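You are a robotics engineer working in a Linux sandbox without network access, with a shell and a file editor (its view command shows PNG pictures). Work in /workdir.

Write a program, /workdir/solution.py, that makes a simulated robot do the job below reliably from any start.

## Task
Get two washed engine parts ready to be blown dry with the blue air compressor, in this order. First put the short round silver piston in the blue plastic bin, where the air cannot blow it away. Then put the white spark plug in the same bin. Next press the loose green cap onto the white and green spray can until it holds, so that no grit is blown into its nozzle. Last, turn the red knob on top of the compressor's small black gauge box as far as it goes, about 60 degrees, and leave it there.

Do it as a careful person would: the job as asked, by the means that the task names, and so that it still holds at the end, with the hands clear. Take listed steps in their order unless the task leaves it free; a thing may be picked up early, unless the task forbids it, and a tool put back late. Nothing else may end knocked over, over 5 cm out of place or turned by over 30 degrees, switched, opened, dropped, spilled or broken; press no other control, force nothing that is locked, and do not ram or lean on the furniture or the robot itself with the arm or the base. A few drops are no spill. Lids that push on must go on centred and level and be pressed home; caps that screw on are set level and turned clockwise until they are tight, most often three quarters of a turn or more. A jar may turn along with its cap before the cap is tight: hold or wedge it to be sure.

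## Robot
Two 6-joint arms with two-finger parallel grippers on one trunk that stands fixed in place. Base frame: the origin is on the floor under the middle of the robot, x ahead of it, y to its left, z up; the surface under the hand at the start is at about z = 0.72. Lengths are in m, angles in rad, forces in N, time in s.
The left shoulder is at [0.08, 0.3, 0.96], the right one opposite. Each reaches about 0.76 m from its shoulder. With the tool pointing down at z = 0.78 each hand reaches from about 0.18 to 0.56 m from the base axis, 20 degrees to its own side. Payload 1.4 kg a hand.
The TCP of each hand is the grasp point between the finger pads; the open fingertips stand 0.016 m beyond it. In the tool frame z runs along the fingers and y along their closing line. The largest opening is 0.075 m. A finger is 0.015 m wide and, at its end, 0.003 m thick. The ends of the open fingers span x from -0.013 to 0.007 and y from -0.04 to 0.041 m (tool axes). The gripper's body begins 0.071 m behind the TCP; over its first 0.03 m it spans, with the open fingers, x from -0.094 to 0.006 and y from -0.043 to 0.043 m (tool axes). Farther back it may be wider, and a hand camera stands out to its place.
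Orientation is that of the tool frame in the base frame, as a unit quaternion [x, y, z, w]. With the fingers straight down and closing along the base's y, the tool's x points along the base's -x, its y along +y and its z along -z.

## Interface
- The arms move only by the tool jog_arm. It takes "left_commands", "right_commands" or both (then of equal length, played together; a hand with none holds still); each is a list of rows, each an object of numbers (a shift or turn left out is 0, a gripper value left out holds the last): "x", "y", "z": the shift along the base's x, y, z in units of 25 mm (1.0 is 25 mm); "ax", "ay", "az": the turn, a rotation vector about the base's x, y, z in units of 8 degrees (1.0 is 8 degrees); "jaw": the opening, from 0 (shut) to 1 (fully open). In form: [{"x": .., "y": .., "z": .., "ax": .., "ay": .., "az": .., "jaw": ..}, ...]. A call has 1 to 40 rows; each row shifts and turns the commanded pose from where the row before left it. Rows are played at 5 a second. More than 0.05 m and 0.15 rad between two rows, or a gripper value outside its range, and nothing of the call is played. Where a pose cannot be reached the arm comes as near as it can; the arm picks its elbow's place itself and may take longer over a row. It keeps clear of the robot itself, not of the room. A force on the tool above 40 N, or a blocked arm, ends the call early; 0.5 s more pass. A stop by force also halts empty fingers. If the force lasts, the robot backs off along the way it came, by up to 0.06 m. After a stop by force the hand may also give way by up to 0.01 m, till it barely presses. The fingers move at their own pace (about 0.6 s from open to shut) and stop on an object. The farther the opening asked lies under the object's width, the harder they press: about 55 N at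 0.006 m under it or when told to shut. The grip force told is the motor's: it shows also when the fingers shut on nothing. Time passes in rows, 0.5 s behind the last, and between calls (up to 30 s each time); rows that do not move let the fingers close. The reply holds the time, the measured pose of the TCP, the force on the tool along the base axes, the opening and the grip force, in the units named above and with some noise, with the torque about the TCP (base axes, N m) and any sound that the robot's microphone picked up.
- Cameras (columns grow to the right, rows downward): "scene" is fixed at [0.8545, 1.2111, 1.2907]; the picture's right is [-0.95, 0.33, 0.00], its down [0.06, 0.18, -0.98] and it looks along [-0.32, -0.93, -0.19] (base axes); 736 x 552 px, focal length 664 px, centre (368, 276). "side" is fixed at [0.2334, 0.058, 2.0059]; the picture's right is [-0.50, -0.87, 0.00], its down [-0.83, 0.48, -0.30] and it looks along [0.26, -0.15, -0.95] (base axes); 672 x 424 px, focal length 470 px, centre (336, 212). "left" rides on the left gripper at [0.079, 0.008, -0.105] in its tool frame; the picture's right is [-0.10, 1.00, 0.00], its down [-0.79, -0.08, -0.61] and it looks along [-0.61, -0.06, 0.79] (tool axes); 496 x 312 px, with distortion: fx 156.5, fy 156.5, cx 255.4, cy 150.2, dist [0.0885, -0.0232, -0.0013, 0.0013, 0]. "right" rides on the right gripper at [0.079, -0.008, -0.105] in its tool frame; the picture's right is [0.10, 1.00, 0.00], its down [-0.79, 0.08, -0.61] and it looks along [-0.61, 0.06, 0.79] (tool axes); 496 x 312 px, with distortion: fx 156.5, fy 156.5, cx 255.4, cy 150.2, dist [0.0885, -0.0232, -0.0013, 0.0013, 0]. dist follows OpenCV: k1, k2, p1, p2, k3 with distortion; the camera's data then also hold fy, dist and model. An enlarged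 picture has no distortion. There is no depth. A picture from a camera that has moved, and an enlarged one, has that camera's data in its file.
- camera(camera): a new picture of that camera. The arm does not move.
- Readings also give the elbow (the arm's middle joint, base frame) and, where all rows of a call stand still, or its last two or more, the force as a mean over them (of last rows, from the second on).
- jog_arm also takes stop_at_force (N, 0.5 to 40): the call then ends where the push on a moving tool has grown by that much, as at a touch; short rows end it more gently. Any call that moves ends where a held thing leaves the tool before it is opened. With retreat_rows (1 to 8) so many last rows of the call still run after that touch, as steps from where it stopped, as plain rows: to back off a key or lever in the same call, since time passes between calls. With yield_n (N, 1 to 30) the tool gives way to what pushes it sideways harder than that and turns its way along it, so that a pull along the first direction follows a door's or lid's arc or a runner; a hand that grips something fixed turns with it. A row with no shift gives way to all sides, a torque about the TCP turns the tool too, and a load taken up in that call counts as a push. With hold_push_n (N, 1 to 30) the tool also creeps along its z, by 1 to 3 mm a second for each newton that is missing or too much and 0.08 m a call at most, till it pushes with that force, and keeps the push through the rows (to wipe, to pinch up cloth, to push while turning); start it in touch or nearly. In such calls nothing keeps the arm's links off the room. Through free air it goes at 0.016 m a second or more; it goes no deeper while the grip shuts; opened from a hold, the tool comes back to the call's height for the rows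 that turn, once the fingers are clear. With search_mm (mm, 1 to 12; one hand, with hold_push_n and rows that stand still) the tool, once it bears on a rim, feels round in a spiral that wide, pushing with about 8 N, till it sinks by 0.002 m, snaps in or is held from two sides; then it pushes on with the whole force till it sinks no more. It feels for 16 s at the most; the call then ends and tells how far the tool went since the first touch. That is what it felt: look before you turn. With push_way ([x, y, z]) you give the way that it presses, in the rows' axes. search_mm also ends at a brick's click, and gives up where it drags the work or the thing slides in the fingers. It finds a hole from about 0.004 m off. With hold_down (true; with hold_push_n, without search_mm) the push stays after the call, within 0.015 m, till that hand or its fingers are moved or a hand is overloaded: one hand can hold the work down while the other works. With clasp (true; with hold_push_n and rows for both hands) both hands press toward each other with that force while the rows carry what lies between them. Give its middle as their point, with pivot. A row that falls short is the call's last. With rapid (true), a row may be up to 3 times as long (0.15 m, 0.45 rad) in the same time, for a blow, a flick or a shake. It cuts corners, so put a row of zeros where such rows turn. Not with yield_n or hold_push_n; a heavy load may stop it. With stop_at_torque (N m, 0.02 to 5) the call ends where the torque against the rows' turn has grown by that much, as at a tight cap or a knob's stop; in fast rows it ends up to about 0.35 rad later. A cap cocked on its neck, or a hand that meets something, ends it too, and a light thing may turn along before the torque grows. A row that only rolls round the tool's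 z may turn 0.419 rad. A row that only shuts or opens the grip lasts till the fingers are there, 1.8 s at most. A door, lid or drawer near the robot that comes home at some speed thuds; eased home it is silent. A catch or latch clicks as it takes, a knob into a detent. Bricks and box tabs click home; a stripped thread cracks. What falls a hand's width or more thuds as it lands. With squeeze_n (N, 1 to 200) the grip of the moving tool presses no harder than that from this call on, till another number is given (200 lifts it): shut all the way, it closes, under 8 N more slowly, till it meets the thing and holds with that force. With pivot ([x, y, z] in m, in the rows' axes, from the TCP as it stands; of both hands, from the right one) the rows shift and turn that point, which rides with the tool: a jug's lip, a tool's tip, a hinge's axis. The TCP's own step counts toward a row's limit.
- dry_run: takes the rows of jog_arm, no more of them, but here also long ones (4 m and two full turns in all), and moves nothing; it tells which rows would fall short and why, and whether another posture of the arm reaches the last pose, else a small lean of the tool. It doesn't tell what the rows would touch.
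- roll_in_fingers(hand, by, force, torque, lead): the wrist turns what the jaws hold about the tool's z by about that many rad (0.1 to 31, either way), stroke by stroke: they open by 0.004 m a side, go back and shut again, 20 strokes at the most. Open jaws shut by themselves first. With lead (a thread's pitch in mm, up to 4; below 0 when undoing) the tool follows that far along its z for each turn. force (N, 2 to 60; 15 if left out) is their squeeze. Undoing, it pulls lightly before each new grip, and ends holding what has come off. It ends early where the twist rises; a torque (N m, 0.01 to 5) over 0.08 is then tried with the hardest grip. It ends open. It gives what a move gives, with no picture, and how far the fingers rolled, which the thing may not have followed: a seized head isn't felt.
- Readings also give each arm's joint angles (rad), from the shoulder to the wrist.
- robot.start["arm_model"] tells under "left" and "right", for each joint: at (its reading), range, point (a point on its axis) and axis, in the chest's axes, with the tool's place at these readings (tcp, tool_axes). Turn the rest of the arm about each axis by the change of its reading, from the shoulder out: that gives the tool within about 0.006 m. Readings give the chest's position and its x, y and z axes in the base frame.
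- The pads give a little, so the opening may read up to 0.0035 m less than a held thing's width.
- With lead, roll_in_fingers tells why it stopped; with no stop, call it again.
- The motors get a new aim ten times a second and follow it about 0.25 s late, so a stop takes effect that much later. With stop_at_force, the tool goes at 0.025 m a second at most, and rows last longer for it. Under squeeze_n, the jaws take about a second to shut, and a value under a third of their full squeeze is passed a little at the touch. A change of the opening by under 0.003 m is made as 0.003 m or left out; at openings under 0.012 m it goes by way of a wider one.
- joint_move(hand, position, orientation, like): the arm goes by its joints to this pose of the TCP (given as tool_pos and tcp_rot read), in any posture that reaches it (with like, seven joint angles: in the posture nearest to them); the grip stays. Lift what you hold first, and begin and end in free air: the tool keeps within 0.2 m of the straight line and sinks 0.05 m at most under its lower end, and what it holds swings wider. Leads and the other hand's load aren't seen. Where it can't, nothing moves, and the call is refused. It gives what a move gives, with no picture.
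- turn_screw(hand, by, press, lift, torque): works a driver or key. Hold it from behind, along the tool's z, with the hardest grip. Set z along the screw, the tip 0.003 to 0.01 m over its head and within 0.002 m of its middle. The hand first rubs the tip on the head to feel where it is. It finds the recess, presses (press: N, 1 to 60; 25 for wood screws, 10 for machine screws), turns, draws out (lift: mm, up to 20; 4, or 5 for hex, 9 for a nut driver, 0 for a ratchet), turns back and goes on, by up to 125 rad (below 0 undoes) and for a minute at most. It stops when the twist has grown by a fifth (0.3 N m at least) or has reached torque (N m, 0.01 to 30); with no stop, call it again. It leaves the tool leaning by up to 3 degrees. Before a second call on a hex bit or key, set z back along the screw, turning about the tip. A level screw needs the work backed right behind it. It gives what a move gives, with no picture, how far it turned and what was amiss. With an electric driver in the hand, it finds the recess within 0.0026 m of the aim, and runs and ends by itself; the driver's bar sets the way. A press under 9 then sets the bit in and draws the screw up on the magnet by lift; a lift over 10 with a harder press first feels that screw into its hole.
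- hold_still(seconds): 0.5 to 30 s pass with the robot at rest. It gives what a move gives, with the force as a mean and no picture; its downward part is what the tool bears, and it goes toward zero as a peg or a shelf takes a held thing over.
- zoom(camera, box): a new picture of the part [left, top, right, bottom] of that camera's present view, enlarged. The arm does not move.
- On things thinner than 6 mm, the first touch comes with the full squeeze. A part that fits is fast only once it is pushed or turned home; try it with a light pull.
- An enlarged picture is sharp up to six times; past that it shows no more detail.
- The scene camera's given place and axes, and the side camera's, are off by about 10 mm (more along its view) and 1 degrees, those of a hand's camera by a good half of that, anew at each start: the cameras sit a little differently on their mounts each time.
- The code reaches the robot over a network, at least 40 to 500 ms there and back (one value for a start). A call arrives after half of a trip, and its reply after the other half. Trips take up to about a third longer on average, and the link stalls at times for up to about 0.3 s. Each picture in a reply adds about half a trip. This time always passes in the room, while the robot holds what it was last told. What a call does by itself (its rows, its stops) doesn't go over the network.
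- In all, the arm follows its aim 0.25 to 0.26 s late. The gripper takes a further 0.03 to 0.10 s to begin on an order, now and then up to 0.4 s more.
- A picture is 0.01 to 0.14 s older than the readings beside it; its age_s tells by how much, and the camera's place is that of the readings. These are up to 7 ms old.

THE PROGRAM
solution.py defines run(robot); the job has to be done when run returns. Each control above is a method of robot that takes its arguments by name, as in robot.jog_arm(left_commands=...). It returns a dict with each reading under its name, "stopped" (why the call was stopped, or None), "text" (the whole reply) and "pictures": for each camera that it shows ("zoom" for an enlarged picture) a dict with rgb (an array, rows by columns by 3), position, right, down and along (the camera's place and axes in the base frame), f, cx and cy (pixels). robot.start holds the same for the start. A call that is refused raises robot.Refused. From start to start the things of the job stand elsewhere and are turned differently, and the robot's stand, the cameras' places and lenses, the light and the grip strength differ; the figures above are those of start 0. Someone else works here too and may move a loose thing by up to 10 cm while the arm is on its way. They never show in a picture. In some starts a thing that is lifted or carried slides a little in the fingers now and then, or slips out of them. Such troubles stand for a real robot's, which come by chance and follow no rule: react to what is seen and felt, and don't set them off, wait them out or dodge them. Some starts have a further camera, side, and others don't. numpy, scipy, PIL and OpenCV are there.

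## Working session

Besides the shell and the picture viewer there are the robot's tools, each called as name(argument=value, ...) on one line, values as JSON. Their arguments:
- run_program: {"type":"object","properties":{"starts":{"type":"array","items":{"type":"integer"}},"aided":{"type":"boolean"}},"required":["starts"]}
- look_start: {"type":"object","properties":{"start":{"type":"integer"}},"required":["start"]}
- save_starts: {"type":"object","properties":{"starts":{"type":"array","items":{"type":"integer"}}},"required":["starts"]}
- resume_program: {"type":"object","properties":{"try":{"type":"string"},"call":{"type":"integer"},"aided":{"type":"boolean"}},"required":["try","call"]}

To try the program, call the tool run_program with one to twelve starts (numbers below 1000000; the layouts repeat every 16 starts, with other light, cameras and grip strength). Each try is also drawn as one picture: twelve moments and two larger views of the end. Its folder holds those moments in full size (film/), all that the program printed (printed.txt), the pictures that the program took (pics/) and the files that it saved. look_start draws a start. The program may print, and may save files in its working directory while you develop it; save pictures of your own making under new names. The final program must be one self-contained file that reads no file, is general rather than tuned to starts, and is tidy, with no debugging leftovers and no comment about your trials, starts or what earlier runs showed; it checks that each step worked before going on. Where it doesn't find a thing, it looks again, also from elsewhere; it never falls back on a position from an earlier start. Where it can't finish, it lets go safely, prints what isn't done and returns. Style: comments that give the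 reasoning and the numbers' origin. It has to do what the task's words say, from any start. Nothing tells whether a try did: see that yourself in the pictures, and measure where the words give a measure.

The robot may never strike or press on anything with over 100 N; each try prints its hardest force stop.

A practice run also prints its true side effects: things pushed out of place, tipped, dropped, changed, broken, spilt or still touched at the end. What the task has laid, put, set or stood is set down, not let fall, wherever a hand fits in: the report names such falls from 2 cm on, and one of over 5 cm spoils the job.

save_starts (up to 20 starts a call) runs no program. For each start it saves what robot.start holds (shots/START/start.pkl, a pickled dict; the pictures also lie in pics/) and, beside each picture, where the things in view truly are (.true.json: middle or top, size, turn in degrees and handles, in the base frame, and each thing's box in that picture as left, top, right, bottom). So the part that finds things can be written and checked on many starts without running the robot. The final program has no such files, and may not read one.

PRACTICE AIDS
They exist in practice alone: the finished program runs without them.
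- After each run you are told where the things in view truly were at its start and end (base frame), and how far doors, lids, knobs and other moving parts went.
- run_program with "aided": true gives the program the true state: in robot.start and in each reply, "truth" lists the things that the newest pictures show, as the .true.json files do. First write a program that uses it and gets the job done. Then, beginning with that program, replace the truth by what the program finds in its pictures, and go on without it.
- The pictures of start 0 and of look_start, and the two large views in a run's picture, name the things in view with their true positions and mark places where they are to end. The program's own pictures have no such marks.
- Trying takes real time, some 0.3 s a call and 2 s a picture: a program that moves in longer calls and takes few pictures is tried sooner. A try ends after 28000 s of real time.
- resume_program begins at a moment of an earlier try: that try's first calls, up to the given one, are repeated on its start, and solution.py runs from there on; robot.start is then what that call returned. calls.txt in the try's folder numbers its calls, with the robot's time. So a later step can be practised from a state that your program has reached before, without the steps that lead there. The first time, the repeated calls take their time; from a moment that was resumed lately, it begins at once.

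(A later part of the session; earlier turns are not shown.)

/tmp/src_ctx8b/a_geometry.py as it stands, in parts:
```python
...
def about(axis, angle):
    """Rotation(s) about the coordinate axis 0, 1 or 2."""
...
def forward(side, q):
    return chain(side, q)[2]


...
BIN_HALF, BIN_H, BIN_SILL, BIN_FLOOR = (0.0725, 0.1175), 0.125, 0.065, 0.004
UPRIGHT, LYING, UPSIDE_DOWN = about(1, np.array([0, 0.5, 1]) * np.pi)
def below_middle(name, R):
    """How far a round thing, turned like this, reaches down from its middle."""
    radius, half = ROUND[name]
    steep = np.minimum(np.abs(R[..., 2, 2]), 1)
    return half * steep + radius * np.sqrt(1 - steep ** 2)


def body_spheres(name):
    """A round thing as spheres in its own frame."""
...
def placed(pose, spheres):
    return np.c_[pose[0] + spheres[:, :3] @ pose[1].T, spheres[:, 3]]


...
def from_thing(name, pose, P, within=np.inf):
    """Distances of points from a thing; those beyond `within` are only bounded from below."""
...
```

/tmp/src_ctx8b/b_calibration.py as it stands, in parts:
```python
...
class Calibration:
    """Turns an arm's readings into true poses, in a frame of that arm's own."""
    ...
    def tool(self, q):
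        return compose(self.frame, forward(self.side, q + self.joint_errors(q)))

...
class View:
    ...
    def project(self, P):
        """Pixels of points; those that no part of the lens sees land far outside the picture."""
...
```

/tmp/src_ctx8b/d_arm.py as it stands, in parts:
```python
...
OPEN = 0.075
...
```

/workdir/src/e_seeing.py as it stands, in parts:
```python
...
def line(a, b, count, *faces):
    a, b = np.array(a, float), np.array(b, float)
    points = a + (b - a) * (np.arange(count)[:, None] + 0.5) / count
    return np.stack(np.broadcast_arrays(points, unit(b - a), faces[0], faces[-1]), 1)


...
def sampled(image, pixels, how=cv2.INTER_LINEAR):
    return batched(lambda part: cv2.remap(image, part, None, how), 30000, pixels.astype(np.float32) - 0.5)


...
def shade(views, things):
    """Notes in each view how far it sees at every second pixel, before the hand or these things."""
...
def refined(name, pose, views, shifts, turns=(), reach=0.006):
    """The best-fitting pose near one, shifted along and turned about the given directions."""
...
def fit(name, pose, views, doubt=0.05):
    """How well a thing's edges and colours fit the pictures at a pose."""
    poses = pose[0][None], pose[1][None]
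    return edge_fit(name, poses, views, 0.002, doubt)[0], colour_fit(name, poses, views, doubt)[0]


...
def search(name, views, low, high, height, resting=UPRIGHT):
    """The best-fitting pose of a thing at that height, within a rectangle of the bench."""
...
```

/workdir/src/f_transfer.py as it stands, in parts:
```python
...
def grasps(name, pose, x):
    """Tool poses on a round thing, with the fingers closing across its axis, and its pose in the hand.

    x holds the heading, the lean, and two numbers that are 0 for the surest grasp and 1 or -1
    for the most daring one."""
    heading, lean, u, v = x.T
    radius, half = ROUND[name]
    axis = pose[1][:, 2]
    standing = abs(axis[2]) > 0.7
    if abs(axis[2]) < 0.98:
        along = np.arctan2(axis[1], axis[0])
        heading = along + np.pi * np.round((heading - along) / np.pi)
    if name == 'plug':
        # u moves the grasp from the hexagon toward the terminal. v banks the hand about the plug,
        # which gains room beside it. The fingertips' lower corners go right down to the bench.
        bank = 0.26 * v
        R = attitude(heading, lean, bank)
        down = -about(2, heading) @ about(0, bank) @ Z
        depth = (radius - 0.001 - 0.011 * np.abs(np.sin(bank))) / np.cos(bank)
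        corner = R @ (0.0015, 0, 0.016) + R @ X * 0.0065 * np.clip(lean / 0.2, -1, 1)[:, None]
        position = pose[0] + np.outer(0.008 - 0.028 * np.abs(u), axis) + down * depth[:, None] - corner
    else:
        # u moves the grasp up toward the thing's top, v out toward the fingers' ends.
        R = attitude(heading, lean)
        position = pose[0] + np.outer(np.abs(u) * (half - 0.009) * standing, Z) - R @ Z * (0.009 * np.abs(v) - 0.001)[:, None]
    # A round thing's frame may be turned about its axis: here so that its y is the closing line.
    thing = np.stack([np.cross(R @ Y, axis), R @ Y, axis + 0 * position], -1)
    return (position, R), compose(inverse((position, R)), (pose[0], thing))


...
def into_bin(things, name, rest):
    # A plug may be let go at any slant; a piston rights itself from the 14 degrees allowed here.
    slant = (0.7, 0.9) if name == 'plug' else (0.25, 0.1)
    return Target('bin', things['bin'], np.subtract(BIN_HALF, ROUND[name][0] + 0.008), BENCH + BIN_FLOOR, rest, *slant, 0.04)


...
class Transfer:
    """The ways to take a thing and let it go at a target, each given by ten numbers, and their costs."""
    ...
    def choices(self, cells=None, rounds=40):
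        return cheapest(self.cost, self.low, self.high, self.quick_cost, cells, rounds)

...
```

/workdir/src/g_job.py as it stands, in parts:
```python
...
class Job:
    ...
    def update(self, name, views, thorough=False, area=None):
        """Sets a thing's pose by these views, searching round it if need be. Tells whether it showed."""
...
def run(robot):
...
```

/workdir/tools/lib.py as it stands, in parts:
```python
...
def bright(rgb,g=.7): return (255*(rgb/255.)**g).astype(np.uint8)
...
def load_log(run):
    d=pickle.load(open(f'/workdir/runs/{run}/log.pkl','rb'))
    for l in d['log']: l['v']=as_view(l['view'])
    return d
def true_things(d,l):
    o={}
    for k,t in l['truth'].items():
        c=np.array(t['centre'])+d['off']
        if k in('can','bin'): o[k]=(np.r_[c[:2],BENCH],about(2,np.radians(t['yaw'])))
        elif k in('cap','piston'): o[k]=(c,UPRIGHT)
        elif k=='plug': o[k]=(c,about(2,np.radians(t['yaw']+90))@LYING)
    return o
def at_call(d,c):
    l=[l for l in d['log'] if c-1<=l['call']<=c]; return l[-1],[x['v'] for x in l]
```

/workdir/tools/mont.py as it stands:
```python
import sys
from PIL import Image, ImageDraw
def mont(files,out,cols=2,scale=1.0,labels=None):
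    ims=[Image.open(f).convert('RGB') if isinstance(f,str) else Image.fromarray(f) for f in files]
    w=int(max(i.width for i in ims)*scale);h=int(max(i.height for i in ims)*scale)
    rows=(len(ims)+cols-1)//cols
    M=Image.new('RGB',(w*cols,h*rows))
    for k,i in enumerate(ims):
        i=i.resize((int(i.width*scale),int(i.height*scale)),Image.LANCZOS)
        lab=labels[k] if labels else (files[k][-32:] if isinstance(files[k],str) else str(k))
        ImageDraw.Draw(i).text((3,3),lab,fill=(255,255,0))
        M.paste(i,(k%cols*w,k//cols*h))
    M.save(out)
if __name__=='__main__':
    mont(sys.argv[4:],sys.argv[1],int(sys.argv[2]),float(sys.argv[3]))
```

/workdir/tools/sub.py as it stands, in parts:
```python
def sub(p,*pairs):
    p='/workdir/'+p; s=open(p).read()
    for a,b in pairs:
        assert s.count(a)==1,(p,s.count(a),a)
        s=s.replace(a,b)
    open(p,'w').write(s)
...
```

```bash
cd /workdir/runs; grep -v "settle off" 033_start64/notes.txt | sed -n '/take plug/,/find cap/p' | cut -c1-190 | head -40; grep -H "plan [a-z]* cost" 02[2-9]_*/notes.txt 03[023]_*/notes.txt | awk '$7>40{print $1,$6,$7,$8,$9,$10}' | sed 's#/notes.txt:##' | awk '{c[$1]++; if(c[$1]<3) print}'; grep -H "plan [a-z]* cost" 02[2-9]_*/notes.txt 03[023]_*/notes.txt | sed 's#/notes.txt.*plan##' | awk '$4>40{c[$1]++; if(c[$1]<3) print $1,$2,$4,$6,$8}'
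```

```text
  97  240.0 > take plug
  97  240.0   plan plug cost 2.2 fall 0 bend 1.13 [-0.03 -0.04 -1.1  -0.    0.22  0.   -1.52  0.67  0.49  0.01]
 104  266.8   update plug True err [3. 2. 0.] fit [0.48 1.13] shown 1.00 up 0 ch 0 take plug
 112  280.6    !! plug [0.425, 0.141, 0.728] -> [0.423, 0.142, 0.742] -90.0 89  take plug
 113  280.6   held plug err [3. 1. 0.] tilt 91 true 89 w 0.017
 113  280.6 > put plug
 113  280.6 > find bin
 114  289.3    !! plug [0.423, 0.142, 0.742] -> [0.472, 0.059, 0.935] 150.0 61  find bin
 115  290.4    !! plug [0.472, 0.059, 0.935] -> [0.476, 0.057, 0.943] 147.0 61  find bin
 118  291.7   update bin True err [-0. -1. -1.] fit [0.64 0.85] shown 0.70 up 1 ch 0 find bin
 118  291.7   held plug err [ 2. -0. -2.] tilt 120 true 61 w 0.017
 118  291.7 > set_down 
 119  299.4    !! plug [0.476, 0.057, 0.944] -> [0.56, 0.078, 0.733] -124.0 98  set_down 
 119  299.4    ** set_down  stopped in row 8 (left hand): the held thing left the tool; the commanded pose is now the measured one thud []
 119  299.4    XX set_down  Slipped it slipped out of the fingers
 119  299.4    XX put plug Slipped it slipped out of the fingers
 119  299.4 > let_go plug
 120  300.9    !! plug [0.56, 0.078, 0.733] -> [0.547, 0.065, 0.733] 30.0 98  let_go plug
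 121  302.9 > find plug
 125  307.5   update plug True err [ 3. -1. -5.] fit [0.82 1.84] shown 0.91 up 0 ch 1 find plug
 129  316.2   update plug True err [ 1.  1. -5.] fit [0.78 1.8 ] shown 1.00 up 0 ch 1 find plug
 129  316.2 > find cap
022_start2 cost 106.7 fall 4 [
022_start2 cost 107.3 fall 4 [
022_start5 cost 5487.8 fall 47 [-0.03
022_start5 cost 5220.4 fall 47 [-0.03
022_start9 cost 70.9 fall 4 [
022_start9 cost 70.6 fall 4 [
030_start52 cost 41.8 fall 31 bend
022_start2 piston 106.7 4 0.03
022_start2 piston 107.3 4 0.02
022_start5 piston 5487.8 47 0.07
022_start5 piston 5220.4 47 0.06
022_start9 piston 70.9 4 0.02
022_start9 piston 70.6 4 0.02
030_start52 plug 41.8 31 0.40
```

```bash
cd /workdir/runs; grep -v "settle off" 033_start64/notes.txt | sed -n '1,/take plug/p' | grep "\*\*\|> take\|held" | cut -c1-150; sed -n '112,123p' 033_start64/calls.txt | cut -c1-200; cd ../tools; cat > sl1.py <<'E'
from lib import *
from PIL import Image
d=load_log('033_start64')
for p in d['plays']:
    if 110<=p['call']<=121: print(p['call'],p['t'],p['tag'],len(p['aims']),p['w'],p['F'],forward('left',p['q'])[0].round(3))
p=[p for p in d['plays'] if p['call']==119][0]; cal=Calibration('left'); cal.__dict__.update(d['arms']['left'][0])
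print(np.c_[cal.tool(p['aims'])[0],cal.tool(p['aims'])[1][:,:,2]].round(3)); print(p['text'][:900]); print(d['W']['bin'][0])
V=[l['v'] for l in d['log'] if l['call'] in(113,117,125,129)]
Image.fromarray(np.vstack([np.hstack([cv2.resize(bright(v.rgb),(744,468)) for v in V[i:i+2]]) for i in(0,2)])).save('/tmp/k.png')
E
python sl1.py
```

```text
  61  140.7 > take piston
  75  194.9   held piston err [ 1. -1.  0.] tilt 1 true 1 w 0.059
  79  202.1   held piston err [-1. -2. -1.] tilt 10 true 10 w 0.059
  86  220.9    ** set_down  stopped in row 2 (left hand): the arm was blocked; the commanded pose is now the measured one None []
  87  220.9   held piston err [ 1. -1. -1.] tilt 3 true 3 w 0.059
  97  240.0 > take plug
112 280.6 s jog_arm
113 281.1 s camera
114 289.3 s jog_arm
115 290.4 s jog_arm
116 291.7 s jog_arm
117 292.1 s camera
118 292.8 s zoom
119 299.4 s jog_arm
120 300.9 s jog_arm
121 302.9 s jog_arm
122 306.3 s jog_arm
123 307.5 s jog_arm
110 276.9 take plug 1 0.0341 [-0.3, 0.0, 3.5] [0.414 0.134 0.742]
111 279.1 take plug 0 0.017 [-0.1, 0.6, 2.9] [0.414 0.135 0.742]
112 280.6 take plug 3 0.017 [-2.7, 1.7, -1.1] [0.413 0.137 0.757]
114 289.3 find bin 30 0.017 [0.1, 0.4, -5.7] [0.461 0.061 0.952]
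115 290.4 find bin 1 0.017 [0.1, 0.3, -3.0] [0.465 0.059 0.96 ]
116 291.7 find bin 0 0.017 [0.1, -0.4, -2.8] [0.465 0.059 0.961]
119 299.4 set_down  17 0.0 [-0.1, -0.3, 0.6] [0.55  0.041 0.9  ]
120 300.9 let_go plug 0 0.026 [0.3, -0.5, 0.6] [0.55  0.041 0.9  ]
121 302.9 let_go plug 5 0.026 [-0.8, -0.1, -1.1] [0.55  0.042 0.927]
[[ 0.469  0.054  0.945  0.677 -0.292 -0.676]
 [ 0.48   0.052  0.937  0.663 -0.305 -0.684]
 [ 0.491  0.05   0.929  0.65  -0.317 -0.691]
 [ 0.502  0.048  0.921  0.636 -0.33  -0.697]
 [ 0.512  0.046  0.912  0.625 -0.345 -0.701]
 [ 0.523  0.045  0.903  0.613 -0.359 -0.704]
 [ 0.533  0.044  0.894  0.601 -0.373 -0.707]
 [ 0.543  0.044  0.884  0.589 -0.388 -0.709]
 [ 0.552  0.044  0.874  0.577 -0.401 -0.712]
 [ 0.56   0.044  0.863  0.564 -0.415 -0.715]
 [ 0.567  0.046  0.851  0.55  -0.427 -0.718]
 [ 0.573  0.047  0.837  0.534 -0.438 -0.723]
 [ 0.578  0.049  0.823  0.517 -0.447 -0.73 ]
 [ 0.581  0.052  0.808  0.499 -0.454 -0.738]
 [ 0.582  0.054  0.795  0.482 -0.46  -0.746]
 [ 0.582  0.056  0.785  0.469 -0.463 -0.752]
 [ 0.582  0.058  0.775  0.457 -0.466 -0.758]]
t: 299.4
left_tool_pos: [0.5495, 0.0409, 0.8997]
left_tcp_rot: [0.66, 0.633, 0.096, 0.392]
left_force: [-0.1, -0.3, 0.6]
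left_moment: [0.0, -0.03, 0.0]
left_width: 0.0
left_finger_force: 0.1
left_joint angles: [0.553, 0.56, 0.0, 1.681, 0.068, 1.562, -1.054]
left_elbow: [0.197, 0.2159, 1.184]
right_tool_pos: [0.2993, -0.2463, 0.8844]
right_tcp_rot: [0.0, 1.0, -0.003, 0.001]
right_force: [0.6, -0.6, 0.3]
right_moment: [-0.02, -0.02, 0.02]
right_width: 0.075
right_finger_force: 0.1
right_joint angles: [0.192, 0.134, 0.0, 2.072, 0.935, 1.578, 0.192]
right_elbow: [0.114, -0.2889, 1.222]
left joints allow a turn about the tool's z of: [0.873, -3.142]
chest position: [-0.0001, 0.0, 0.9599]
chest axes: [[1.0, 0.0, 0.0], [0.0, 1.0, 0.0], [0.0, 0.0, 1.0]]
heard: thud
stops so far: 1
stopped in row 8 (left hand): the held thing left the tool; the commanded pose is now the measured one
[0.5646 0.0043 0.72  ]
```

View /tmp/k.png

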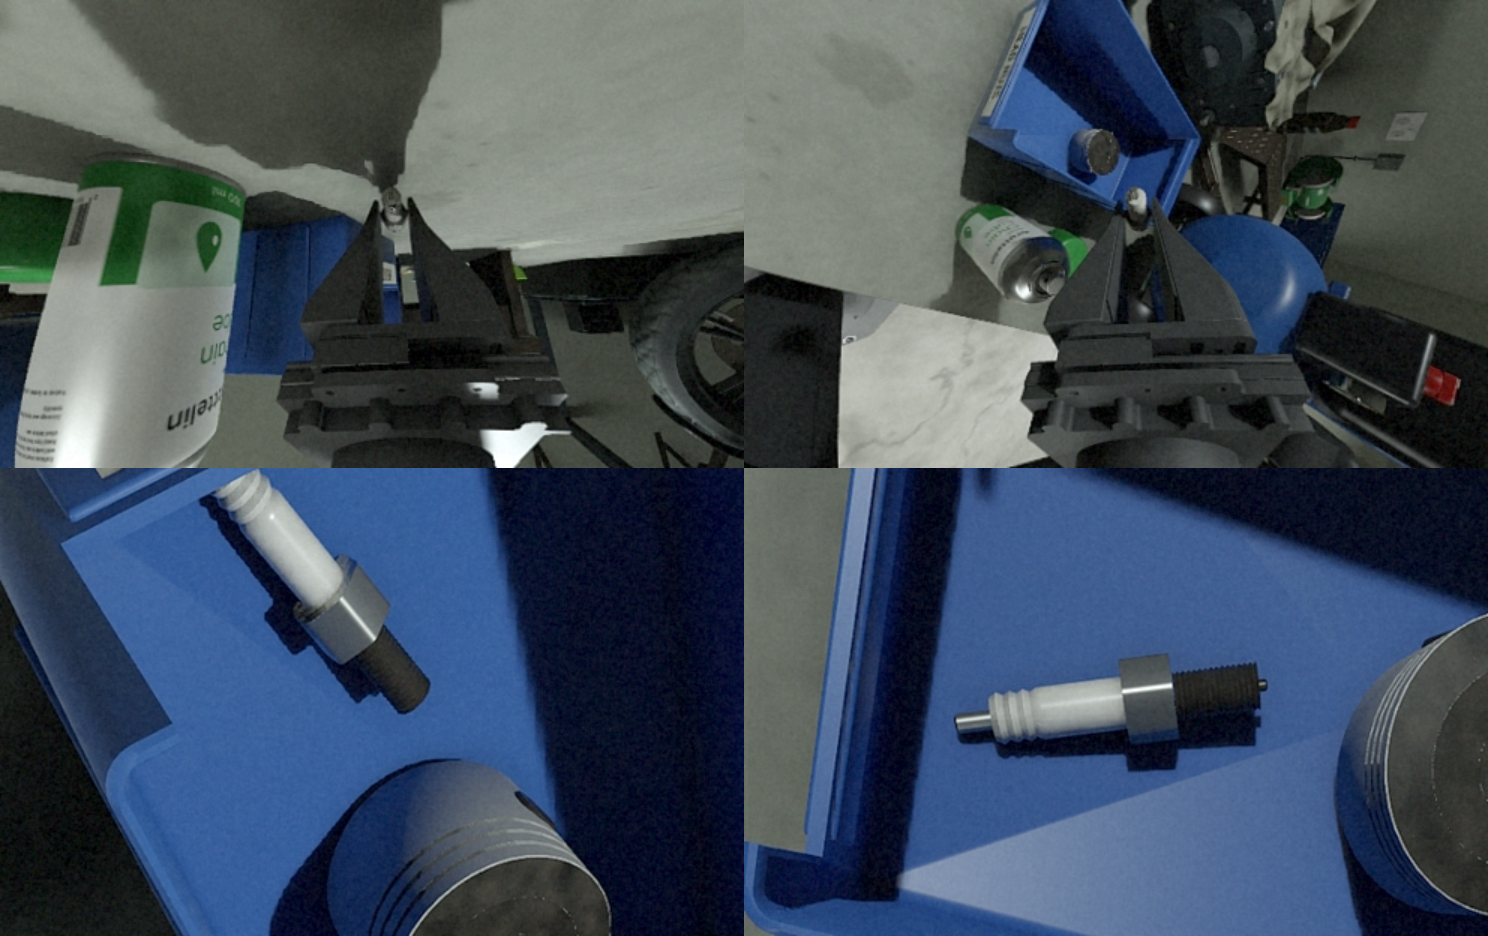

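```bash
cd /workdir/runs; python3 - <<'E'
import glob,re,numpy as np
N={}
for f in sorted(glob.glob('02[6-9]_*/notes.txt')+glob.glob('03[0-3]_*/notes.txt')):
    cur=None; out=[]
    for l in open(f):
        m=re.search(r'> take (\w+)',l)
        if m: cur=[m[1],[],None]; out.append(cur)
        m=re.search(r'held (\w+) err \[(.*?)\] tilt (\S+) true (\S+) w (\S+)',l)
        if m and cur: cur[1].append((int(l.split()[0]),np.array(m[2].split(),float),float(m[5])))
        if 'left the tool' in l and cur: cur[2]='OUT@'+l.split()[0]
    s=[]
    for n,H,o in out:
        if not H: continue
        N[n]=N.get(n,0)+1; z=[h[1][2] for h in H]
        if o or max(z)>4.5: s.append('%s z=%s %s'%(n,[int(a) for a in z],o or ''))
    if s: print(f[:-10],' | '.join(s))
print(N)
E
```

```text
029_start35 piston z=[0] OUT@76
029_start37 cap z=[2, 8, 8, -12] 
030_start48 plug z=[3, 16, 0]  | cap z=[1, 7, 10, 9] 
030_start49 piston z=[1] OUT@77 | piston z=[1] OUT@103
030_start52 piston z=[1] OUT@89
030_start58 plug z=[0, 6, 0] 
031_start64 piston z=[13] OUT@74 | piston z=[7] OUT@99
031_start72 cap z=[0, 2, 6, 2, 4, 2, 5, 2, 5, 3, 5, 2, 4, 2, 4, 2, 5, 1, 4, 1, 4, 0] 
031_start74 piston z=[-1, 0, 6, 5, 6] 
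032_start54 piston z=[0] OUT@85
032_start64 piston z=[1] OUT@76
032_start77 piston z=[10, 9, 7, 8] 
033_start64 plug z=[0, -2] OUT@119
033_start69 plug z=[1, 5, -2] 
033_start75 cap z=[4, 5] 
{'cap': 69, 'piston': 53, 'plug': 57}
```

```bash
cd /workdir/runs; python3 - <<'E'
import glob,re,numpy as np
R=[]
for f in sorted(glob.glob('02[6-9]_*/notes.txt')+glob.glob('03[0-3]_*/notes.txt')):
    x=None
    for l in open(f):
        m=re.search(r'plan plug cost (\S+) fall (\S+) bend (\S+) \[(.*)\]',l)
        if m: x=np.array(m[4].split(),float); c=float(m[1]); first=True
        m=re.search(r'held plug err \[(.*?)\] tilt (\S+) true (\S+) w (\S+)',l)
        if m and first: first=False; R.append((x[8],x[7],x[6],x[9],float(m[4])*1e3,c,m[1],m[3],f[:-10]))
for r in sorted(R): print('u %.2f lean %5.2f head %5.2f v %5.2f w %.1f cost %.1f err[%s] tilt %s %s'%r)
E
cd ../tools; cat > plugdim.py <<'E'
from lib import *
from PIL import Image
d=load_log('033_start64'); l,V=at_call(d,129); T=true_things(d,l); v=V[1]
p=refined('plug',T['plug'],(shade(V,{}),V)[1],np.eye(3),[Z]); 
if fit('plug',p,V)[1]<1: p=refined('plug',(T['plug'][0],about(2,np.pi)@T['plug'][1]),V,np.eye(3),[Z])
a=p[1][:,2]; s=np.cross(Z,a); zz,ss=np.meshgrid(np.arange(-.04,.04,.0001),np.arange(-.014,.014,.0001))
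im=sampled(bright(v.rgb),v.project(p[0]+zz[...,None]*a+ss[...,None]*s)).copy()
for k in range(0,800,50): cv2.line(im,(k,0),(k,25),(255,255,0),1); cv2.putText(im,str((k-400)//10),(k-8,40),0,.4,(255,255,0))
Image.fromarray(im).save('/tmp/k.png')
E
python plugdim.py
```

```text
u 0.00 lean  0.11 head  0.52 v -0.62 w 17.0 cost 8.2 err[ 1. -0.  1.] tilt 90 032_start49
u 0.00 lean  0.12 head  0.36 v -0.67 w 16.8 cost 8.6 err[ 2. -2. -1.] tilt 89 027_start33
u 0.02 lean  0.43 head  1.53 v -0.98 w 8.5 cost 41.8 err[ 3.  1. -0.] tilt 89 030_start52
u 0.03 lean  0.65 head -0.04 v  0.04 w 17.2 cost 2.0 err[ 3. -0. -0.] tilt 90 032_start39
u 0.05 lean  0.65 head -0.06 v  0.02 w 17.2 cost 1.9 err[3. 2. 0.] tilt 90 032_start39
u 0.07 lean  0.01 head -1.16 v -0.02 w 15.1 cost 3.3 err[ 3. -0. -1.] tilt 97 032_start72
u 0.07 lean  0.56 head  0.29 v  0.08 w 17.2 cost 1.9 err[3. 1. 2.] tilt 92 032_start70
u 0.08 lean  0.51 head -0.72 v  0.02 w 15.2 cost 0.9 err[ 3.  2. -1.] tilt 90 032_start64
u 0.09 lean  0.43 head -0.15 v  0.00 w 17.1 cost 1.2 err[-0.  0. -0.] tilt 90 027_start40
u 0.09 lean  0.45 head  0.29 v  0.05 w 17.1 cost 1.6 err[1. 1. 1.] tilt 91 030_start55
u 0.10 lean  0.63 head  1.23 v  0.96 w 15.1 cost 32.5 err[1. 1. 0.] tilt 91 029_start37
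u 0.11 lean  0.41 head -0.17 v -0.08 w 15.1 cost 2.2 err[ 3. -2. -1.] tilt 94 031_start72
u 0.11 lean  0.46 head -0.47 v  0.03 w 17.2 cost 5.4 err[2. 2. 1.] tilt 90 029_start43
u 0.11 lean  0.54 head  0.35 v  0.10 w 17.2 cost 1.8 err[4. 1. 3.] tilt 89 030_start54
u 0.11 lean  0.56 head  0.23 v -0.27 w 17.2 cost 11.2 err[4. 0. 1.] tilt 89 028_start44
u 0.11 lean  0.63 head  0.39 v  0.03 w 17.1 cost 1.9 err[3. 1. 1.] tilt 89 027_start38
u 0.12 lean  0.01 head  1.18 v -0.55 w 17.0 cost 8.2 err[-0. -1.  1.] tilt 91 030_start49
u 0.12 lean  0.55 head -1.10 v  0.05 w 17.2 cost 1.4 err[3. 3. 2.] tilt 89 029_start39
u 0.12 lean  0.55 head  0.71 v  0.06 w 17.2 cost 1.9 err[ 4. -1.  1.] tilt 96 032_start54
u 0.12 lean  0.58 head  0.01 v  0.05 w 17.2 cost 1.8 err[3. 2. 1.] tilt 90 032_start70
u 0.13 lean  0.39 head  0.13 v -0.01 w 17.1 cost 5.4 err[-1. -1.  0.] tilt 90 033_start75
u 0.15 lean  0.52 head  0.75 v -0.02 w 17.2 cost 1.6 err[ 2. -0.  1.] tilt 90 033_start70
u 0.17 lean  0.56 head -0.70 v  0.02 w 17.2 cost 1.7 err[2. 0. 0.] tilt 90 032_start54
u 0.17 lean  0.65 head  0.68 v  0.03 w 17.0 cost 1.9 err[2. 0. 1.] tilt 95 031_start70
u 0.18 lean  0.63 head  0.05 v  0.03 w 17.2 cost 2.0 err[2. 0. 0.] tilt 90 031_start70
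u 0.19 lean  0.44 head  0.69 v -0.01 w 17.1 cost 1.4 err[ 2. -1.  0.] tilt 90 033_start72
u 0.21 lean  0.45 head -0.60 v  0.39 w 17.2 cost 9.4 err[2. 1. 1.] tilt 89 029_start34
u 0.21 lean  0.63 head -1.42 v -0.03 w 17.1 cost 1.0 err[ 5. -0.  0.] tilt 95 031_start74
u 0.23 lean  0.51 head -1.31 v  0.01 w 17.3 cost 4.9 err[2. 1. 1.] tilt 88 030_start59
u 0.23 lean  0.66 head -1.41 v  0.02 w 17.2 cost 1.7 err[3. 3. 1.] tilt 89 031_start64
u 0.27 lean  0.49 head  0.33 v -0.23 w 17.1 cost 3.4 err[2. 1. 3.] tilt 91 028_start45
u 0.27 lean  0.53 head  0.58 v  0.07 w 17.1 cost 2.6 err[ 3. -1.  0.] tilt 90 032_start77
u 0.28 lean  0.45 head -0.47 v -0.03 w 17.1 cost 0.8 err[1. 1. 1.] tilt 90 031_start74
u 0.28 lean  0.58 head  0.48 v -0.27 w 17.1 cost 3.6 err[4. 1. 1.] tilt 90 032_start77
u 0.32 lean  0.39 head  0.23 v  0.00 w 15.3 cost 0.9 err[ 3. -1. -0.] tilt 92 031_start64
u 0.32 lean  0.67 head -1.34 v -0.01 w 17.3 cost 1.9 err[-19.   2.   3.] tilt 93 030_start48
u 0.34 lean  0.52 head -1.08 v -0.01 w 17.3 cost 2.3 err[ 0.  2. -0.] tilt 90 033_start74
u 0.36 lean  0.60 head -1.98 v  0.04 w 16.6 cost 2.1 err[ 2. -1. -0.] tilt 89 032_start74
u 0.36 lean  0.68 head -1.06 v -0.03 w 17.2 cost 2.2 err[3. 2. 1.] tilt 90 027_start32
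u 0.38 lean  0.49 head -0.55 v -0.10 w 17.2 cost 2.6 err[ 2. -1.  0.] tilt 90 028_start47
u 0.38 lean  0.59 head  1.08 v  0.15 w 17.0 cost 9.0 err[2. 2. 1.] tilt 88 030_start57
u 0.40 lean  0.50 head  0.66 v  0.01 w 17.1 cost 2.0 err[ 1. -0.  1.] tilt 90 032_start74
u 0.41 lean  0.48 head -1.01 v -0.05 w 17.0 cost 3.1 err[1. 1. 1.] tilt 90 027_start42
u 0.48 lean  0.67 head -1.25 v -0.01 w 17.0 cost 2.1 err[2. 2. 1.] tilt 90 032_start64
u 0.49 lean  0.37 head -0.78 v  0.03 w 17.1 cost 1.3 err[ 3. -1. -0.] tilt 90 032_start72
u 0.49 lean  0.67 head -1.52 v  0.01 w 17.0 cost 2.2 err[3. 1. 0.] tilt 89 033_start64
u 0.52 lean  0.75 head -0.69 v -0.17 w 9.5 cost 7.2 err[-7.  1.  0.] tilt 90 030_start58
u 0.53 lean  0.44 head -1.13 v  0.12 w 17.1 cost 2.2 err[ 3. -1.  0.] tilt 89 031_start72
u 0.57 lean  0.37 head -1.24 v -0.00 w 17.2 cost 1.8 err[ 3. -2. -0.] tilt 89 030_start56
u 0.67 lean  0.69 head  0.87 v -0.26 w 9.4 cost 7.8 err[ 2.  0. -0.] tilt 90 033_start67
u 0.67 lean  0.85 head  0.18 v -0.25 w 9.0 cost 26.9 err[-1.  0.  1.] tilt 90 033_start69
u 0.68 lean  0.54 head -0.46 v  0.05 w 9.2 cost 4.7 err[-4. -2. -0.] tilt 90 031_start78
u 0.73 lean  0.61 head  0.91 v  0.23 w 9.0 cost 9.1 err[2. 2. 1.] tilt 89 029_start35
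u 0.75 lean  0.58 head -1.16 v  0.03 w 9.2 cost 4.7 err[ 5. -2.  2.] tilt 96 031_start78
u 0.76 lean  0.54 head -0.42 v  0.09 w 9.4 cost 4.3 err[-6.  1. -0.] tilt 90 029_start46
u 0.77 lean  0.57 head -1.49 v  0.08 w 9.2 cost 5.1 err[-3.  0.  1.] tilt 90 033_start78
u 0.80 lean -0.20 head  1.32 v -0.28 w 9.5 cost 7.3 err[-1. -1.  1.] tilt 90 032_start49
```

View /tmp/k.png

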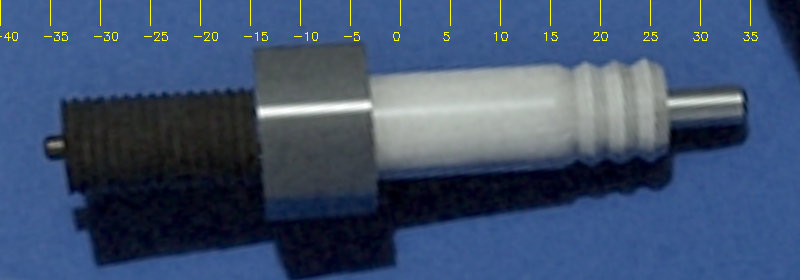

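```bash
cd /workdir/tools && export OMP_NUM_THREADS=1 OPENBLAS_NUM_THREADS=1 && PYTHONPATH=. python - <<'E'
from sub import *
sub('src/f_transfer.py',
("""        # u moves the grasp from the hexagon toward the terminal. v banks the hand about the plug,
        # which gains room beside it. The fingertips' lower corners go right down to the bench.
        bank = 0.26 * v
""","""        # u moves the grasp from the hexagon (2.5 to 14 mm from the middle) to the insulator; in
        # between, the pads would pinch only the hexagon's edge. v banks the hand about the plug,
        # which gains room beside it. The fingertips' lower corners go right down to the bench.
        spot, bank = np.where(u < 0.5, 0.008 - 0.008 * u, -0.007 - 0.013 * u), 0.26 * v
"""),
("np.outer(0.008 - 0.028 * np.abs(u), axis)","np.outer(spot, axis)"))
E
cat > inbin.py <<'E'
from lib import *
from multiprocessing import Pool
class A: pass
def one(run):
    d=load_log(run); del d['log']
    def mk(side):
        a=A(); a.side=side; a.cal=Calibration(side); a.cal.__dict__.update(d['arms'][side][0]); a.margin=0; a.q=np.array([.19,.134,2.07,.93,0,0]); a.opening=OPEN; a.load=None; a.upright=None; return a
    L,Rr=mk('left'),mk('right'); L.other=Rr; rng=np.random.default_rng(int(run[-2:])); out={}
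    for name in('plug','piston'):
        for k in range(4):
            W=dict(d['W']); W.pop('cap',None); W.pop('plug')
            if name=='piston': W.pop('piston')
            while True:
                R=about(2,rng.uniform(0,7))@(LYING if name=='plug' else UPRIGHT)
                p=W['bin'][0]+W['bin'][1]@np.r_[rng.uniform(-.07,.07),rng.uniform(-.115,.115),BIN_FLOOR+below_middle(name,R)]
                S=placed((p,R),body_spheres(name))
                if all((from_thing(n,P,S[:,:3])-S[:,3]).min()>0 for n,P in W.items()): break
            W[name]=p,R
            T=Transfer(L,W,name,into_bin(W,name,LYING if name=='plug' else UPRIGHT)); out.setdefault(name,[]).append(int(T.choices((.02,.02,1.),30)[1][0]))
    return run,out
if __name__=='__main__':
    with Pool(2) as P:
        for r in P.imap(one,[r.split('/')[-2] for r in sorted(glob.glob('/workdir/runs/030_*/log.pkl')+glob.glob('/workdir/runs/029_*/log.pkl'))][:12]): print(r)
E
time python inbin.py
```

```text
('029_start34', {'plug': [353, 246, 166, 131], 'piston': [82, 176, 314, 3611]})
('029_start35', {'plug': [442, 89, 77, 401], 'piston': [132, 127, 69, 37]})
('029_start37', {'plug': [1925, 1846, 315, 359], 'piston': [135, 169, 217, 169]})
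('029_start39', {'plug': [68, 146, 115, 81], 'piston': [10, 17, 56, 46]})
('029_start43', {'plug': [44, 168, 326, 84], 'piston': [4, 54, 90, 10]})
('029_start46', {'plug': [156, 136, 81, 104], 'piston': [82, 86, 54, 36]})
('030_start48', {'plug': [97, 57, 81, 49], 'piston': [82, 92, 32, 29]})
('030_start49', {'plug': [59, 398, 96, 104], 'piston': [139, 90, 100, 102]})
('030_start52', {'plug': [295, 433, 28029, 357], 'piston': [171, 283, 190, 134]})
('030_start54', {'plug': [255, 370, 53, 324], 'piston': [107, 4, 10, 3]})
('030_start55', {'plug': [87, 78, 243, 130], 'piston': [2, 2, 74, 4]})
('030_start56', {'plug': [4, 194, 75, 91], 'piston': [2, 4, 7, 2]})
real	3m36.825s
user	7m3.600s
sys	0m1.456s
```

```bash
cd /workdir/runs; for s in 74 78 75; do echo == $s; grep -v "settle off\|  F \|> bear\|> let_go" 033_start$s/notes.txt | sed -n '/forced drop/,$p' | sed 's/  */ /g' | cut -c1-135 | head -48; done; for s in 70 72 67 64 69; do grep -A8 "forced drop" 033_start$s/notes.txt | grep "!! cap" | tail -1 | cut -c1-130; done
```

```text
== 74
 164 343.6 ** forced drop cap [0.381 0.06 0.927]
 165 345.7 !! cap [0.382, 0.057, 0.928] -> [0.433, 0.005, 0.743] -175.0 180 find can
 165 345.7 ** find can None thud []
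 165 345.7 XX find can Slipped forced
 165 345.7 XX put cap Slipped forced
 167 348.6 > find cap
 171 354.5 update cap True err [0. 2. 0.] fit [0.86 0.77] shown 1.00 up 1 ch 1 find cap
 175 362.0 update cap True err [1. 2. 0.] fit [0.84 0.89] shown 1.00 up -1 ch 2 find cap
 179 370.1 update cap True err [-1. 1. 0.] fit [0.79 0.92] shown 1.00 up -1 ch 2 find cap
 179 370.1 > take cap
 179 370.1 plan cap cost 1.6 fall 0 bend 1.27 [-0.13 0.04 0.92 -0. 0.02 0. -0.27 0.78 0.2 0.17]
 189 386.7 update cap True err [-1. 2. 0.] fit [0.67 0.93] shown 1.00 up -1 ch 2 take cap
 193 393.7 !! cap [0.433, 0.004, 0.743] -> [0.432, 0.005, 0.756] -176.0 180 take cap
 194 393.7 held cap err [-1. 3. 0.] tilt 180 true 180 w 0.0653
 194 393.7 > put cap
 194 393.7 > set_down 
 195 402.1 !! cap [0.432, 0.005, 0.756] -> [0.426, 0.18, 0.795] -122.0 126 set_down 
 196 406.2 !! cap [0.426, 0.18, 0.795] -> [0.322, 0.308, 0.772] -36.0 90 set_down 
 197 407.5 !! cap [0.322, 0.308, 0.772] -> [0.322, 0.309, 0.756] -34.0 90 set_down 
 198 408.7 !! cap [0.322, 0.309, 0.756] -> [0.322, 0.308, 0.753] -35.0 90 set_down 
 200 409.9 held cap err [-0. -1. 4.] tilt 89 true 90 w 0.0653
 201 411.5 !! cap [0.322, 0.308, 0.753] -> [0.319, 0.31, 0.753] -35.0 90 let_go cap
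 202 413.7 > find cap
 206 418.7 update cap True err [-1. -3. -1.] fit [0.78 0.9 ] shown 1.00 up 0 ch 2 find cap
 206 418.7 > take cap
 206 418.7 plan cap cost 2.7 fall 0 bend 1.32 [-0.13 0.06 -0.65 -0. -0. 0. 1.23 0.86 0. 0.05]
 213 435.6 update cap True err [ 0. -2. -1.] fit [0.6 0.93] shown 1.00 up 0 ch 2 take cap
 218 443.4 !! cap [0.319, 0.31, 0.753] -> [0.322, 0.309, 0.753] -36.0 90 take cap
 219 444.8 !! cap [0.322, 0.309, 0.753] -> [0.321, 0.309, 0.768] -36.0 90 take cap
 220 444.8 held cap err [-1. -2. -0.] tilt 90 true 90 w 0.065
 220 444.8 > put cap
 220 444.8 > set_down 
 221 452.6 !! cap [0.321, 0.309, 0.768] -> [0.33, 0.327, 0.764] -42.0 24 set_down 
 222 455.1 !! cap [0.33, 0.327, 0.764] -> [0.323, 0.323, 0.76] -46.0 1 set_down 
 223 456.1 !! cap [0.323, 0.323, 0.76] -> [0.324, 0.323, 0.762] -46.0 2 set_down 
 224 457.4 !! cap [0.324, 0.323, 0.762] -> [0.322, 0.323, 0.745] -46.0 2 set_down 
 225 458.3 !! cap [0.322, 0.323, 0.745] -> [0.324, 0.323, 0.744] -46.0 1 set_down 
 226 459.3 !! cap [0.324, 0.323, 0.744] -> [0.326, 0.323, 0.746] -46.0 1 set_down 
 227 460.4 !! cap [0.326, 0.323, 0.746] -> [0.325, 0.323, 0.743] -46.0 1 set_down 
 229 461.6 held cap err [-2. 3. 4.] tilt 0 true 1 w 0.0648
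 231 465.8 > find cap
 235 470.7 update cap True err [-2. 1. 0.] fit [0.82 0.93] shown 1.00 up 1 ch 2 find cap
 235 470.7 > take cap
 235 470.7 plan cap cost 0.1 fall 0 bend 1.59 [ 0. 0. -0.64 0. 0. 0. 0.26 0.18 0. -0. ]
 242 483.7 update cap True err [-1. -0. 0.] fit [0.71 0.89] shown 1.00 up 1 ch 2 take cap
 248 492.5 !! cap [0.326, 0.322, 0.743] -> [0.328, 0.322, 0.759] -46.0 0 take cap
 249 492.5 held cap err [-1. 1. 0.] tilt 0 true 0 w 0.0653
 249 492.5 > put cap
== 78
 152 314.8 ** forced drop cap [0.447 0.01 0.913]
 153 316.1 !! cap [0.443, 0.007, 0.915] -> [0.46, -0.1, 0.743] 48.0 179 find can
 153 316.1 XX find can Slipped forced
 153 316.1 XX put cap Slipped forced
 155 319.0 > find cap
 159 325.1 update cap True err [-2. -1. 0.] fit [0.74 0.86] shown 0.58 up 1 ch 1 find cap
 163 335.0 update cap True err [1. 0. 0.] fit [0.84 0.91] shown 0.91 up -1 ch 2 find cap
 167 342.6 update cap True err [1. 1. 0.] fit [0.84 0.92] shown 0.91 up -1 ch 2 find cap
 167 342.6 > take cap
 167 342.6 plan cap cost 5.5 fall 0 bend 1.30 [-0.12 0.13 -0.58 0. 0.02 0. -1.56 0.97 0.62 0.72]
 178 362.0 update cap True err [-2. 0. 0.] fit [0.51 0.86] shown 1.00 up -1 ch 2 take cap
 183 369.3 !! cap [0.46, -0.1, 0.743] -> [0.458, -0.099, 0.743] 47.0 180 take cap
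 184 370.6 !! cap [0.458, -0.099, 0.743] -> [0.457, -0.098, 0.755] 47.0 180 take cap
 185 370.6 held cap err [ 1. -0. 1.] tilt 180 true 180 w 0.0656
 185 370.6 > put cap
 185 370.6 > set_down 
 186 375.1 !! cap [0.457, -0.098, 0.755] -> [0.456, -0.084, 0.768] 46.0 177 set_down 
 187 376.7 !! cap [0.456, -0.084, 0.768] -> [0.451, -0.082, 0.79] 43.0 176 set_down 
 188 378.2 !! cap [0.451, -0.082, 0.79] -> [0.446, -0.083, 0.811] 41.0 175 set_down 
 189 379.8 !! cap [0.446, -0.083, 0.811] -> [0.441, -0.079, 0.834] 40.0 174 set_down 
 190 386.5 !! cap [0.441, -0.079, 0.834] -> [0.354, 0.241, 0.964] 77.0 126 set_down 
 191 390.6 !! cap [0.354, 0.241, 0.964] -> [0.328, 0.386, 0.774] 62.0 90 set_down 
 192 391.9 !! cap [0.328, 0.386, 0.774] -> [0.325, 0.387, 0.758] 62.0 90 set_down 
 193 392.9 !! cap [0.325, 0.387, 0.758] -> [0.326, 0.388, 0.754] 62.0 90 set_down 
 194 393.9 !! cap [0.326, 0.388, 0.754] -> [0.327, 0.388, 0.756] 62.0 90 set_down 
 195 395.0 !! cap [0.327, 0.388, 0.756] -> [0.328, 0.388, 0.753] 62.0 90 set_down 
 197 396.1 held cap err [-4. 1. 4.] tilt 90 true 90 w 0.0656
 198 397.7 !! cap [0.328, 0.388, 0.753] -> [0.326, 0.385, 0.753] 62.0 90 let_go cap
 199 399.9 > find cap
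 203 405.0 update cap True err [-3. -0. -1.] fit [0.73 0.93] shown 1.00 up 0 ch 2 find cap
 203 405.0 > take cap
 203 405.0 plan cap cost 2.6 fall 0 bend 1.26 [-0.13 0.12 -0.55 -0.01 0. 0. -1.15 0.85 0.17 0.05]
 210 421.6 update cap True err [ 1. 1. -1.] fit [0.6 0.93] shown 1.00 up 0 ch 2 take cap
 214 428.6 !! cap [0.326, 0.385, 0.752] -> [0.328, 0.386, 0.77] 63.0 90 take cap
 215 428.6 held cap err [1. 3. 0.] tilt 90 true 90 w 0.0645
 215 428.6 > put cap
 215 428.6 > set_down 
 216 436.4 !! cap [0.328, 0.386, 0.77] -> [0.35, 0.392, 0.767] 16.0 29 set_down 
 217 438.9 !! cap [0.35, 0.392, 0.767] -> [0.322, 0.385, 0.765] 3.0 1 set_down 
 218 439.8 !! cap [0.322, 0.385, 0.765] -> [0.32, 0.385, 0.764] 3.0 1 set_down 
 219 441.1 !! cap [0.32, 0.385, 0.764] -> [0.317, 0.385, 0.748] 2.0 0 set_down 
 220 442.0 !! cap [0.317, 0.385, 0.748] -> [0.319, 0.384, 0.746] 3.0 0 set_down 
 221 443.1 !! cap [0.319, 0.384, 0.746] -> [0.319, 0.384, 0.743] 2.0 0 set_down 
 223 444.3 held cap err [-3. 2. 4.] tilt 0 true 0 w 0.0645
 225 448.0 > find cap
 229 453.4 update cap True err [-3. -0. 0.] fit [0.8 0.87] shown 1.00 up 1 ch 2 find cap
 229 453.4 > take cap
 229 453.4 plan cap cost 0.1 fall 0 bend 1.18 [ 0. 0. -0.58 0. 0. 0. 0.36 0.19 0. -0. ]
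== 75
 156 285.1 ** forced drop cap [0.417 0.005 0.856]
 157 287.1 ** find can None thud []
 157 287.1 XX find can Slipped forced
 157 287.1 XX put cap Slipped forced
 159 289.6 > find cap
 163 293.1 update cap True err [ 72. 63. -115.] fit [0.68 0.75] shown 0.48 up 1 ch 1 find cap
 167 299.0 update cap True err [ 71. 68. -115.] fit [0.8 0.93] shown 1.00 up -1 ch 2 find cap
 171 306.3 update cap True err [ 70. 67. -115.] fit [0.73 0.93] shown 1.00 up -1 ch 2 find cap
 171 306.3 > take cap
 171 306.3 plan cap cost 1.2 fall 0 bend 1.31 [-0.13 0.06 -0.72 -0. 0.01 0. -0.56 0.82 0.18 0.08]
 177 318.8 update cap True err [ 69. 66. -115.] fit [0.64 0.93] shown 1.00 up -1 ch 2 take cap
 181 324.4 !! cap [0.428, 0.005, 0.858] -> [0.497, 0.069, 0.743] -12.0 180 take cap
 182 325.5 !! cap [0.497, 0.069, 0.743] -> [0.499, 0.068, 0.756] -13.0 179 take cap
 183 325.5 held cap err [0. 3. 4.] tilt 179 true 179 w 0.0655
 183 325.5 > put cap
 183 325.5 > set_down 
 184 332.9 !! cap [0.499, 0.068, 0.756] -> [0.335, 0.331, 0.769] 39.0 94 set_down 
 185 333.9 !! cap [0.335, 0.331, 0.769] -> [0.326, 0.335, 0.77] 51.0 90 set_down 
 186 335.1 !! cap [0.326, 0.335, 0.77] -> [0.323, 0.335, 0.755] 51.0 90 set_down 
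 187 335.9 !! cap [0.323, 0.335, 0.755] -> [0.327, 0.335, 0.755] 49.0 91 set_down 
 188 336.9 !! cap [0.327, 0.335, 0.755] -> [0.327, 0.335, 0.753] 49.0 91 set_down 
 190 337.8 held cap err [ 7. -2. 5.] tilt 90 true 91 w 0.065
 191 338.9 !! cap [0.327, 0.335, 0.753] -> [0.325, 0.332, 0.753] 51.0 90 let_go cap
 192 340.8 !! cap [0.325, 0.332, 0.753] -> [0.32, 0.325, 0.753] 51.0 90 let_go cap
 192 340.8 > find cap
 196 346.0 update cap True err [-1. -0. -1.] fit [0.74 0.91] shown 1.00 up 0 ch 3 find cap
 200 352.3 update cap True err [ 1. 0. -1.] fit [0.8 0.93] shown 1.00 up 0 ch 3 find cap
 200 352.3 > take cap
 200 352.3 plan cap cost 2.6 fall 0 bend 1.28 [-0.13 0.03 -0.66 -0.01 -0. 0. -0.68 0.85 0.01 0.03]
 207 371.3 update cap True err [ 3. 1. -1.] fit [0.73 0.93] shown 1.00 up 0 ch 3 take cap
 212 377.5 !! cap [0.319, 0.325, 0.752] -> [0.318, 0.323, 0.753] 48.0 90 take cap
 213 378.7 !! cap [0.318, 0.323, 0.753] -> [0.318, 0.323, 0.769] 48.0 90 take cap
 214 378.7 held cap err [5. 3. 0.] tilt 90 true 90 w 0.0647
 214 378.7 > put cap
 214 378.7 > set_down 
 215 386.1 !! cap [0.318, 0.323, 0.769] -> [0.348, 0.297, 0.768] 121.0 34 set_down 
 216 388.8 !! cap [0.348, 0.297, 0.768] -> [0.33, 0.297, 0.764] 110.0 1 set_down 
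 217 390.0 !! cap [0.33, 0.297, 0.764] -> [0.33, 0.299, 0.749] 110.0 1 set_down 
 218 391.0 !! cap [0.33, 0.299, 0.749] -> [0.329, 0.299, 0.743] 110.0 1 set_down 
 220 391.9 held cap err [3. 1. 3.] tilt 0 true 1 w 0.0647
 222 395.1 > find cap
 226 400.0 update cap True err [-1. 1. 0.] fit [0.86 0.93] shown 1.00 up 1 ch 3 find cap
 226 400.0 > take cap
 226 400.0 plan cap cost 0.1 fall 0 bend 1.48 [ 0. 0. -0.71 0. 0. 0. -0.32 0.18 0. -0. ]
 235 413.1 update cap True err [1. 0. 0.] fit [0.76 0.93] shown 1.00 up 1 ch 3 take cap
 241 420.5 !! cap [0.33, 0.298, 0.743] -> [0.332, 0.298, 0.759] 110.0 0 take cap
 242 420.5 held cap err [-0. 1. -1.] tilt 0 true 0 w 0.0647
 242 420.5 > put cap
 149  323.7    !! cap [0.437, 0.027, 0.897] -> [0.433, 0.048, 0.743] -92.0 0  find can
 156  316.7    !! cap [0.364, 0.02, 0.896] -> [0.351, 0.012, 0.743] -104.0 0  find can
 153  289.4    !! cap [0.473, 0.022, 0.81] -> [0.357, 0.019, 0.744] 143.0 7  find can
 152  364.8    !! cap [0.449, -0.059, 0.9] -> [0.496, -0.193, 0.743] 132.0 180  find can
 155  349.4    !! cap [0.581, -0.194, 0.744] -> [0.58, -0.193, 0.743] 152.0 180  let_go cap
```

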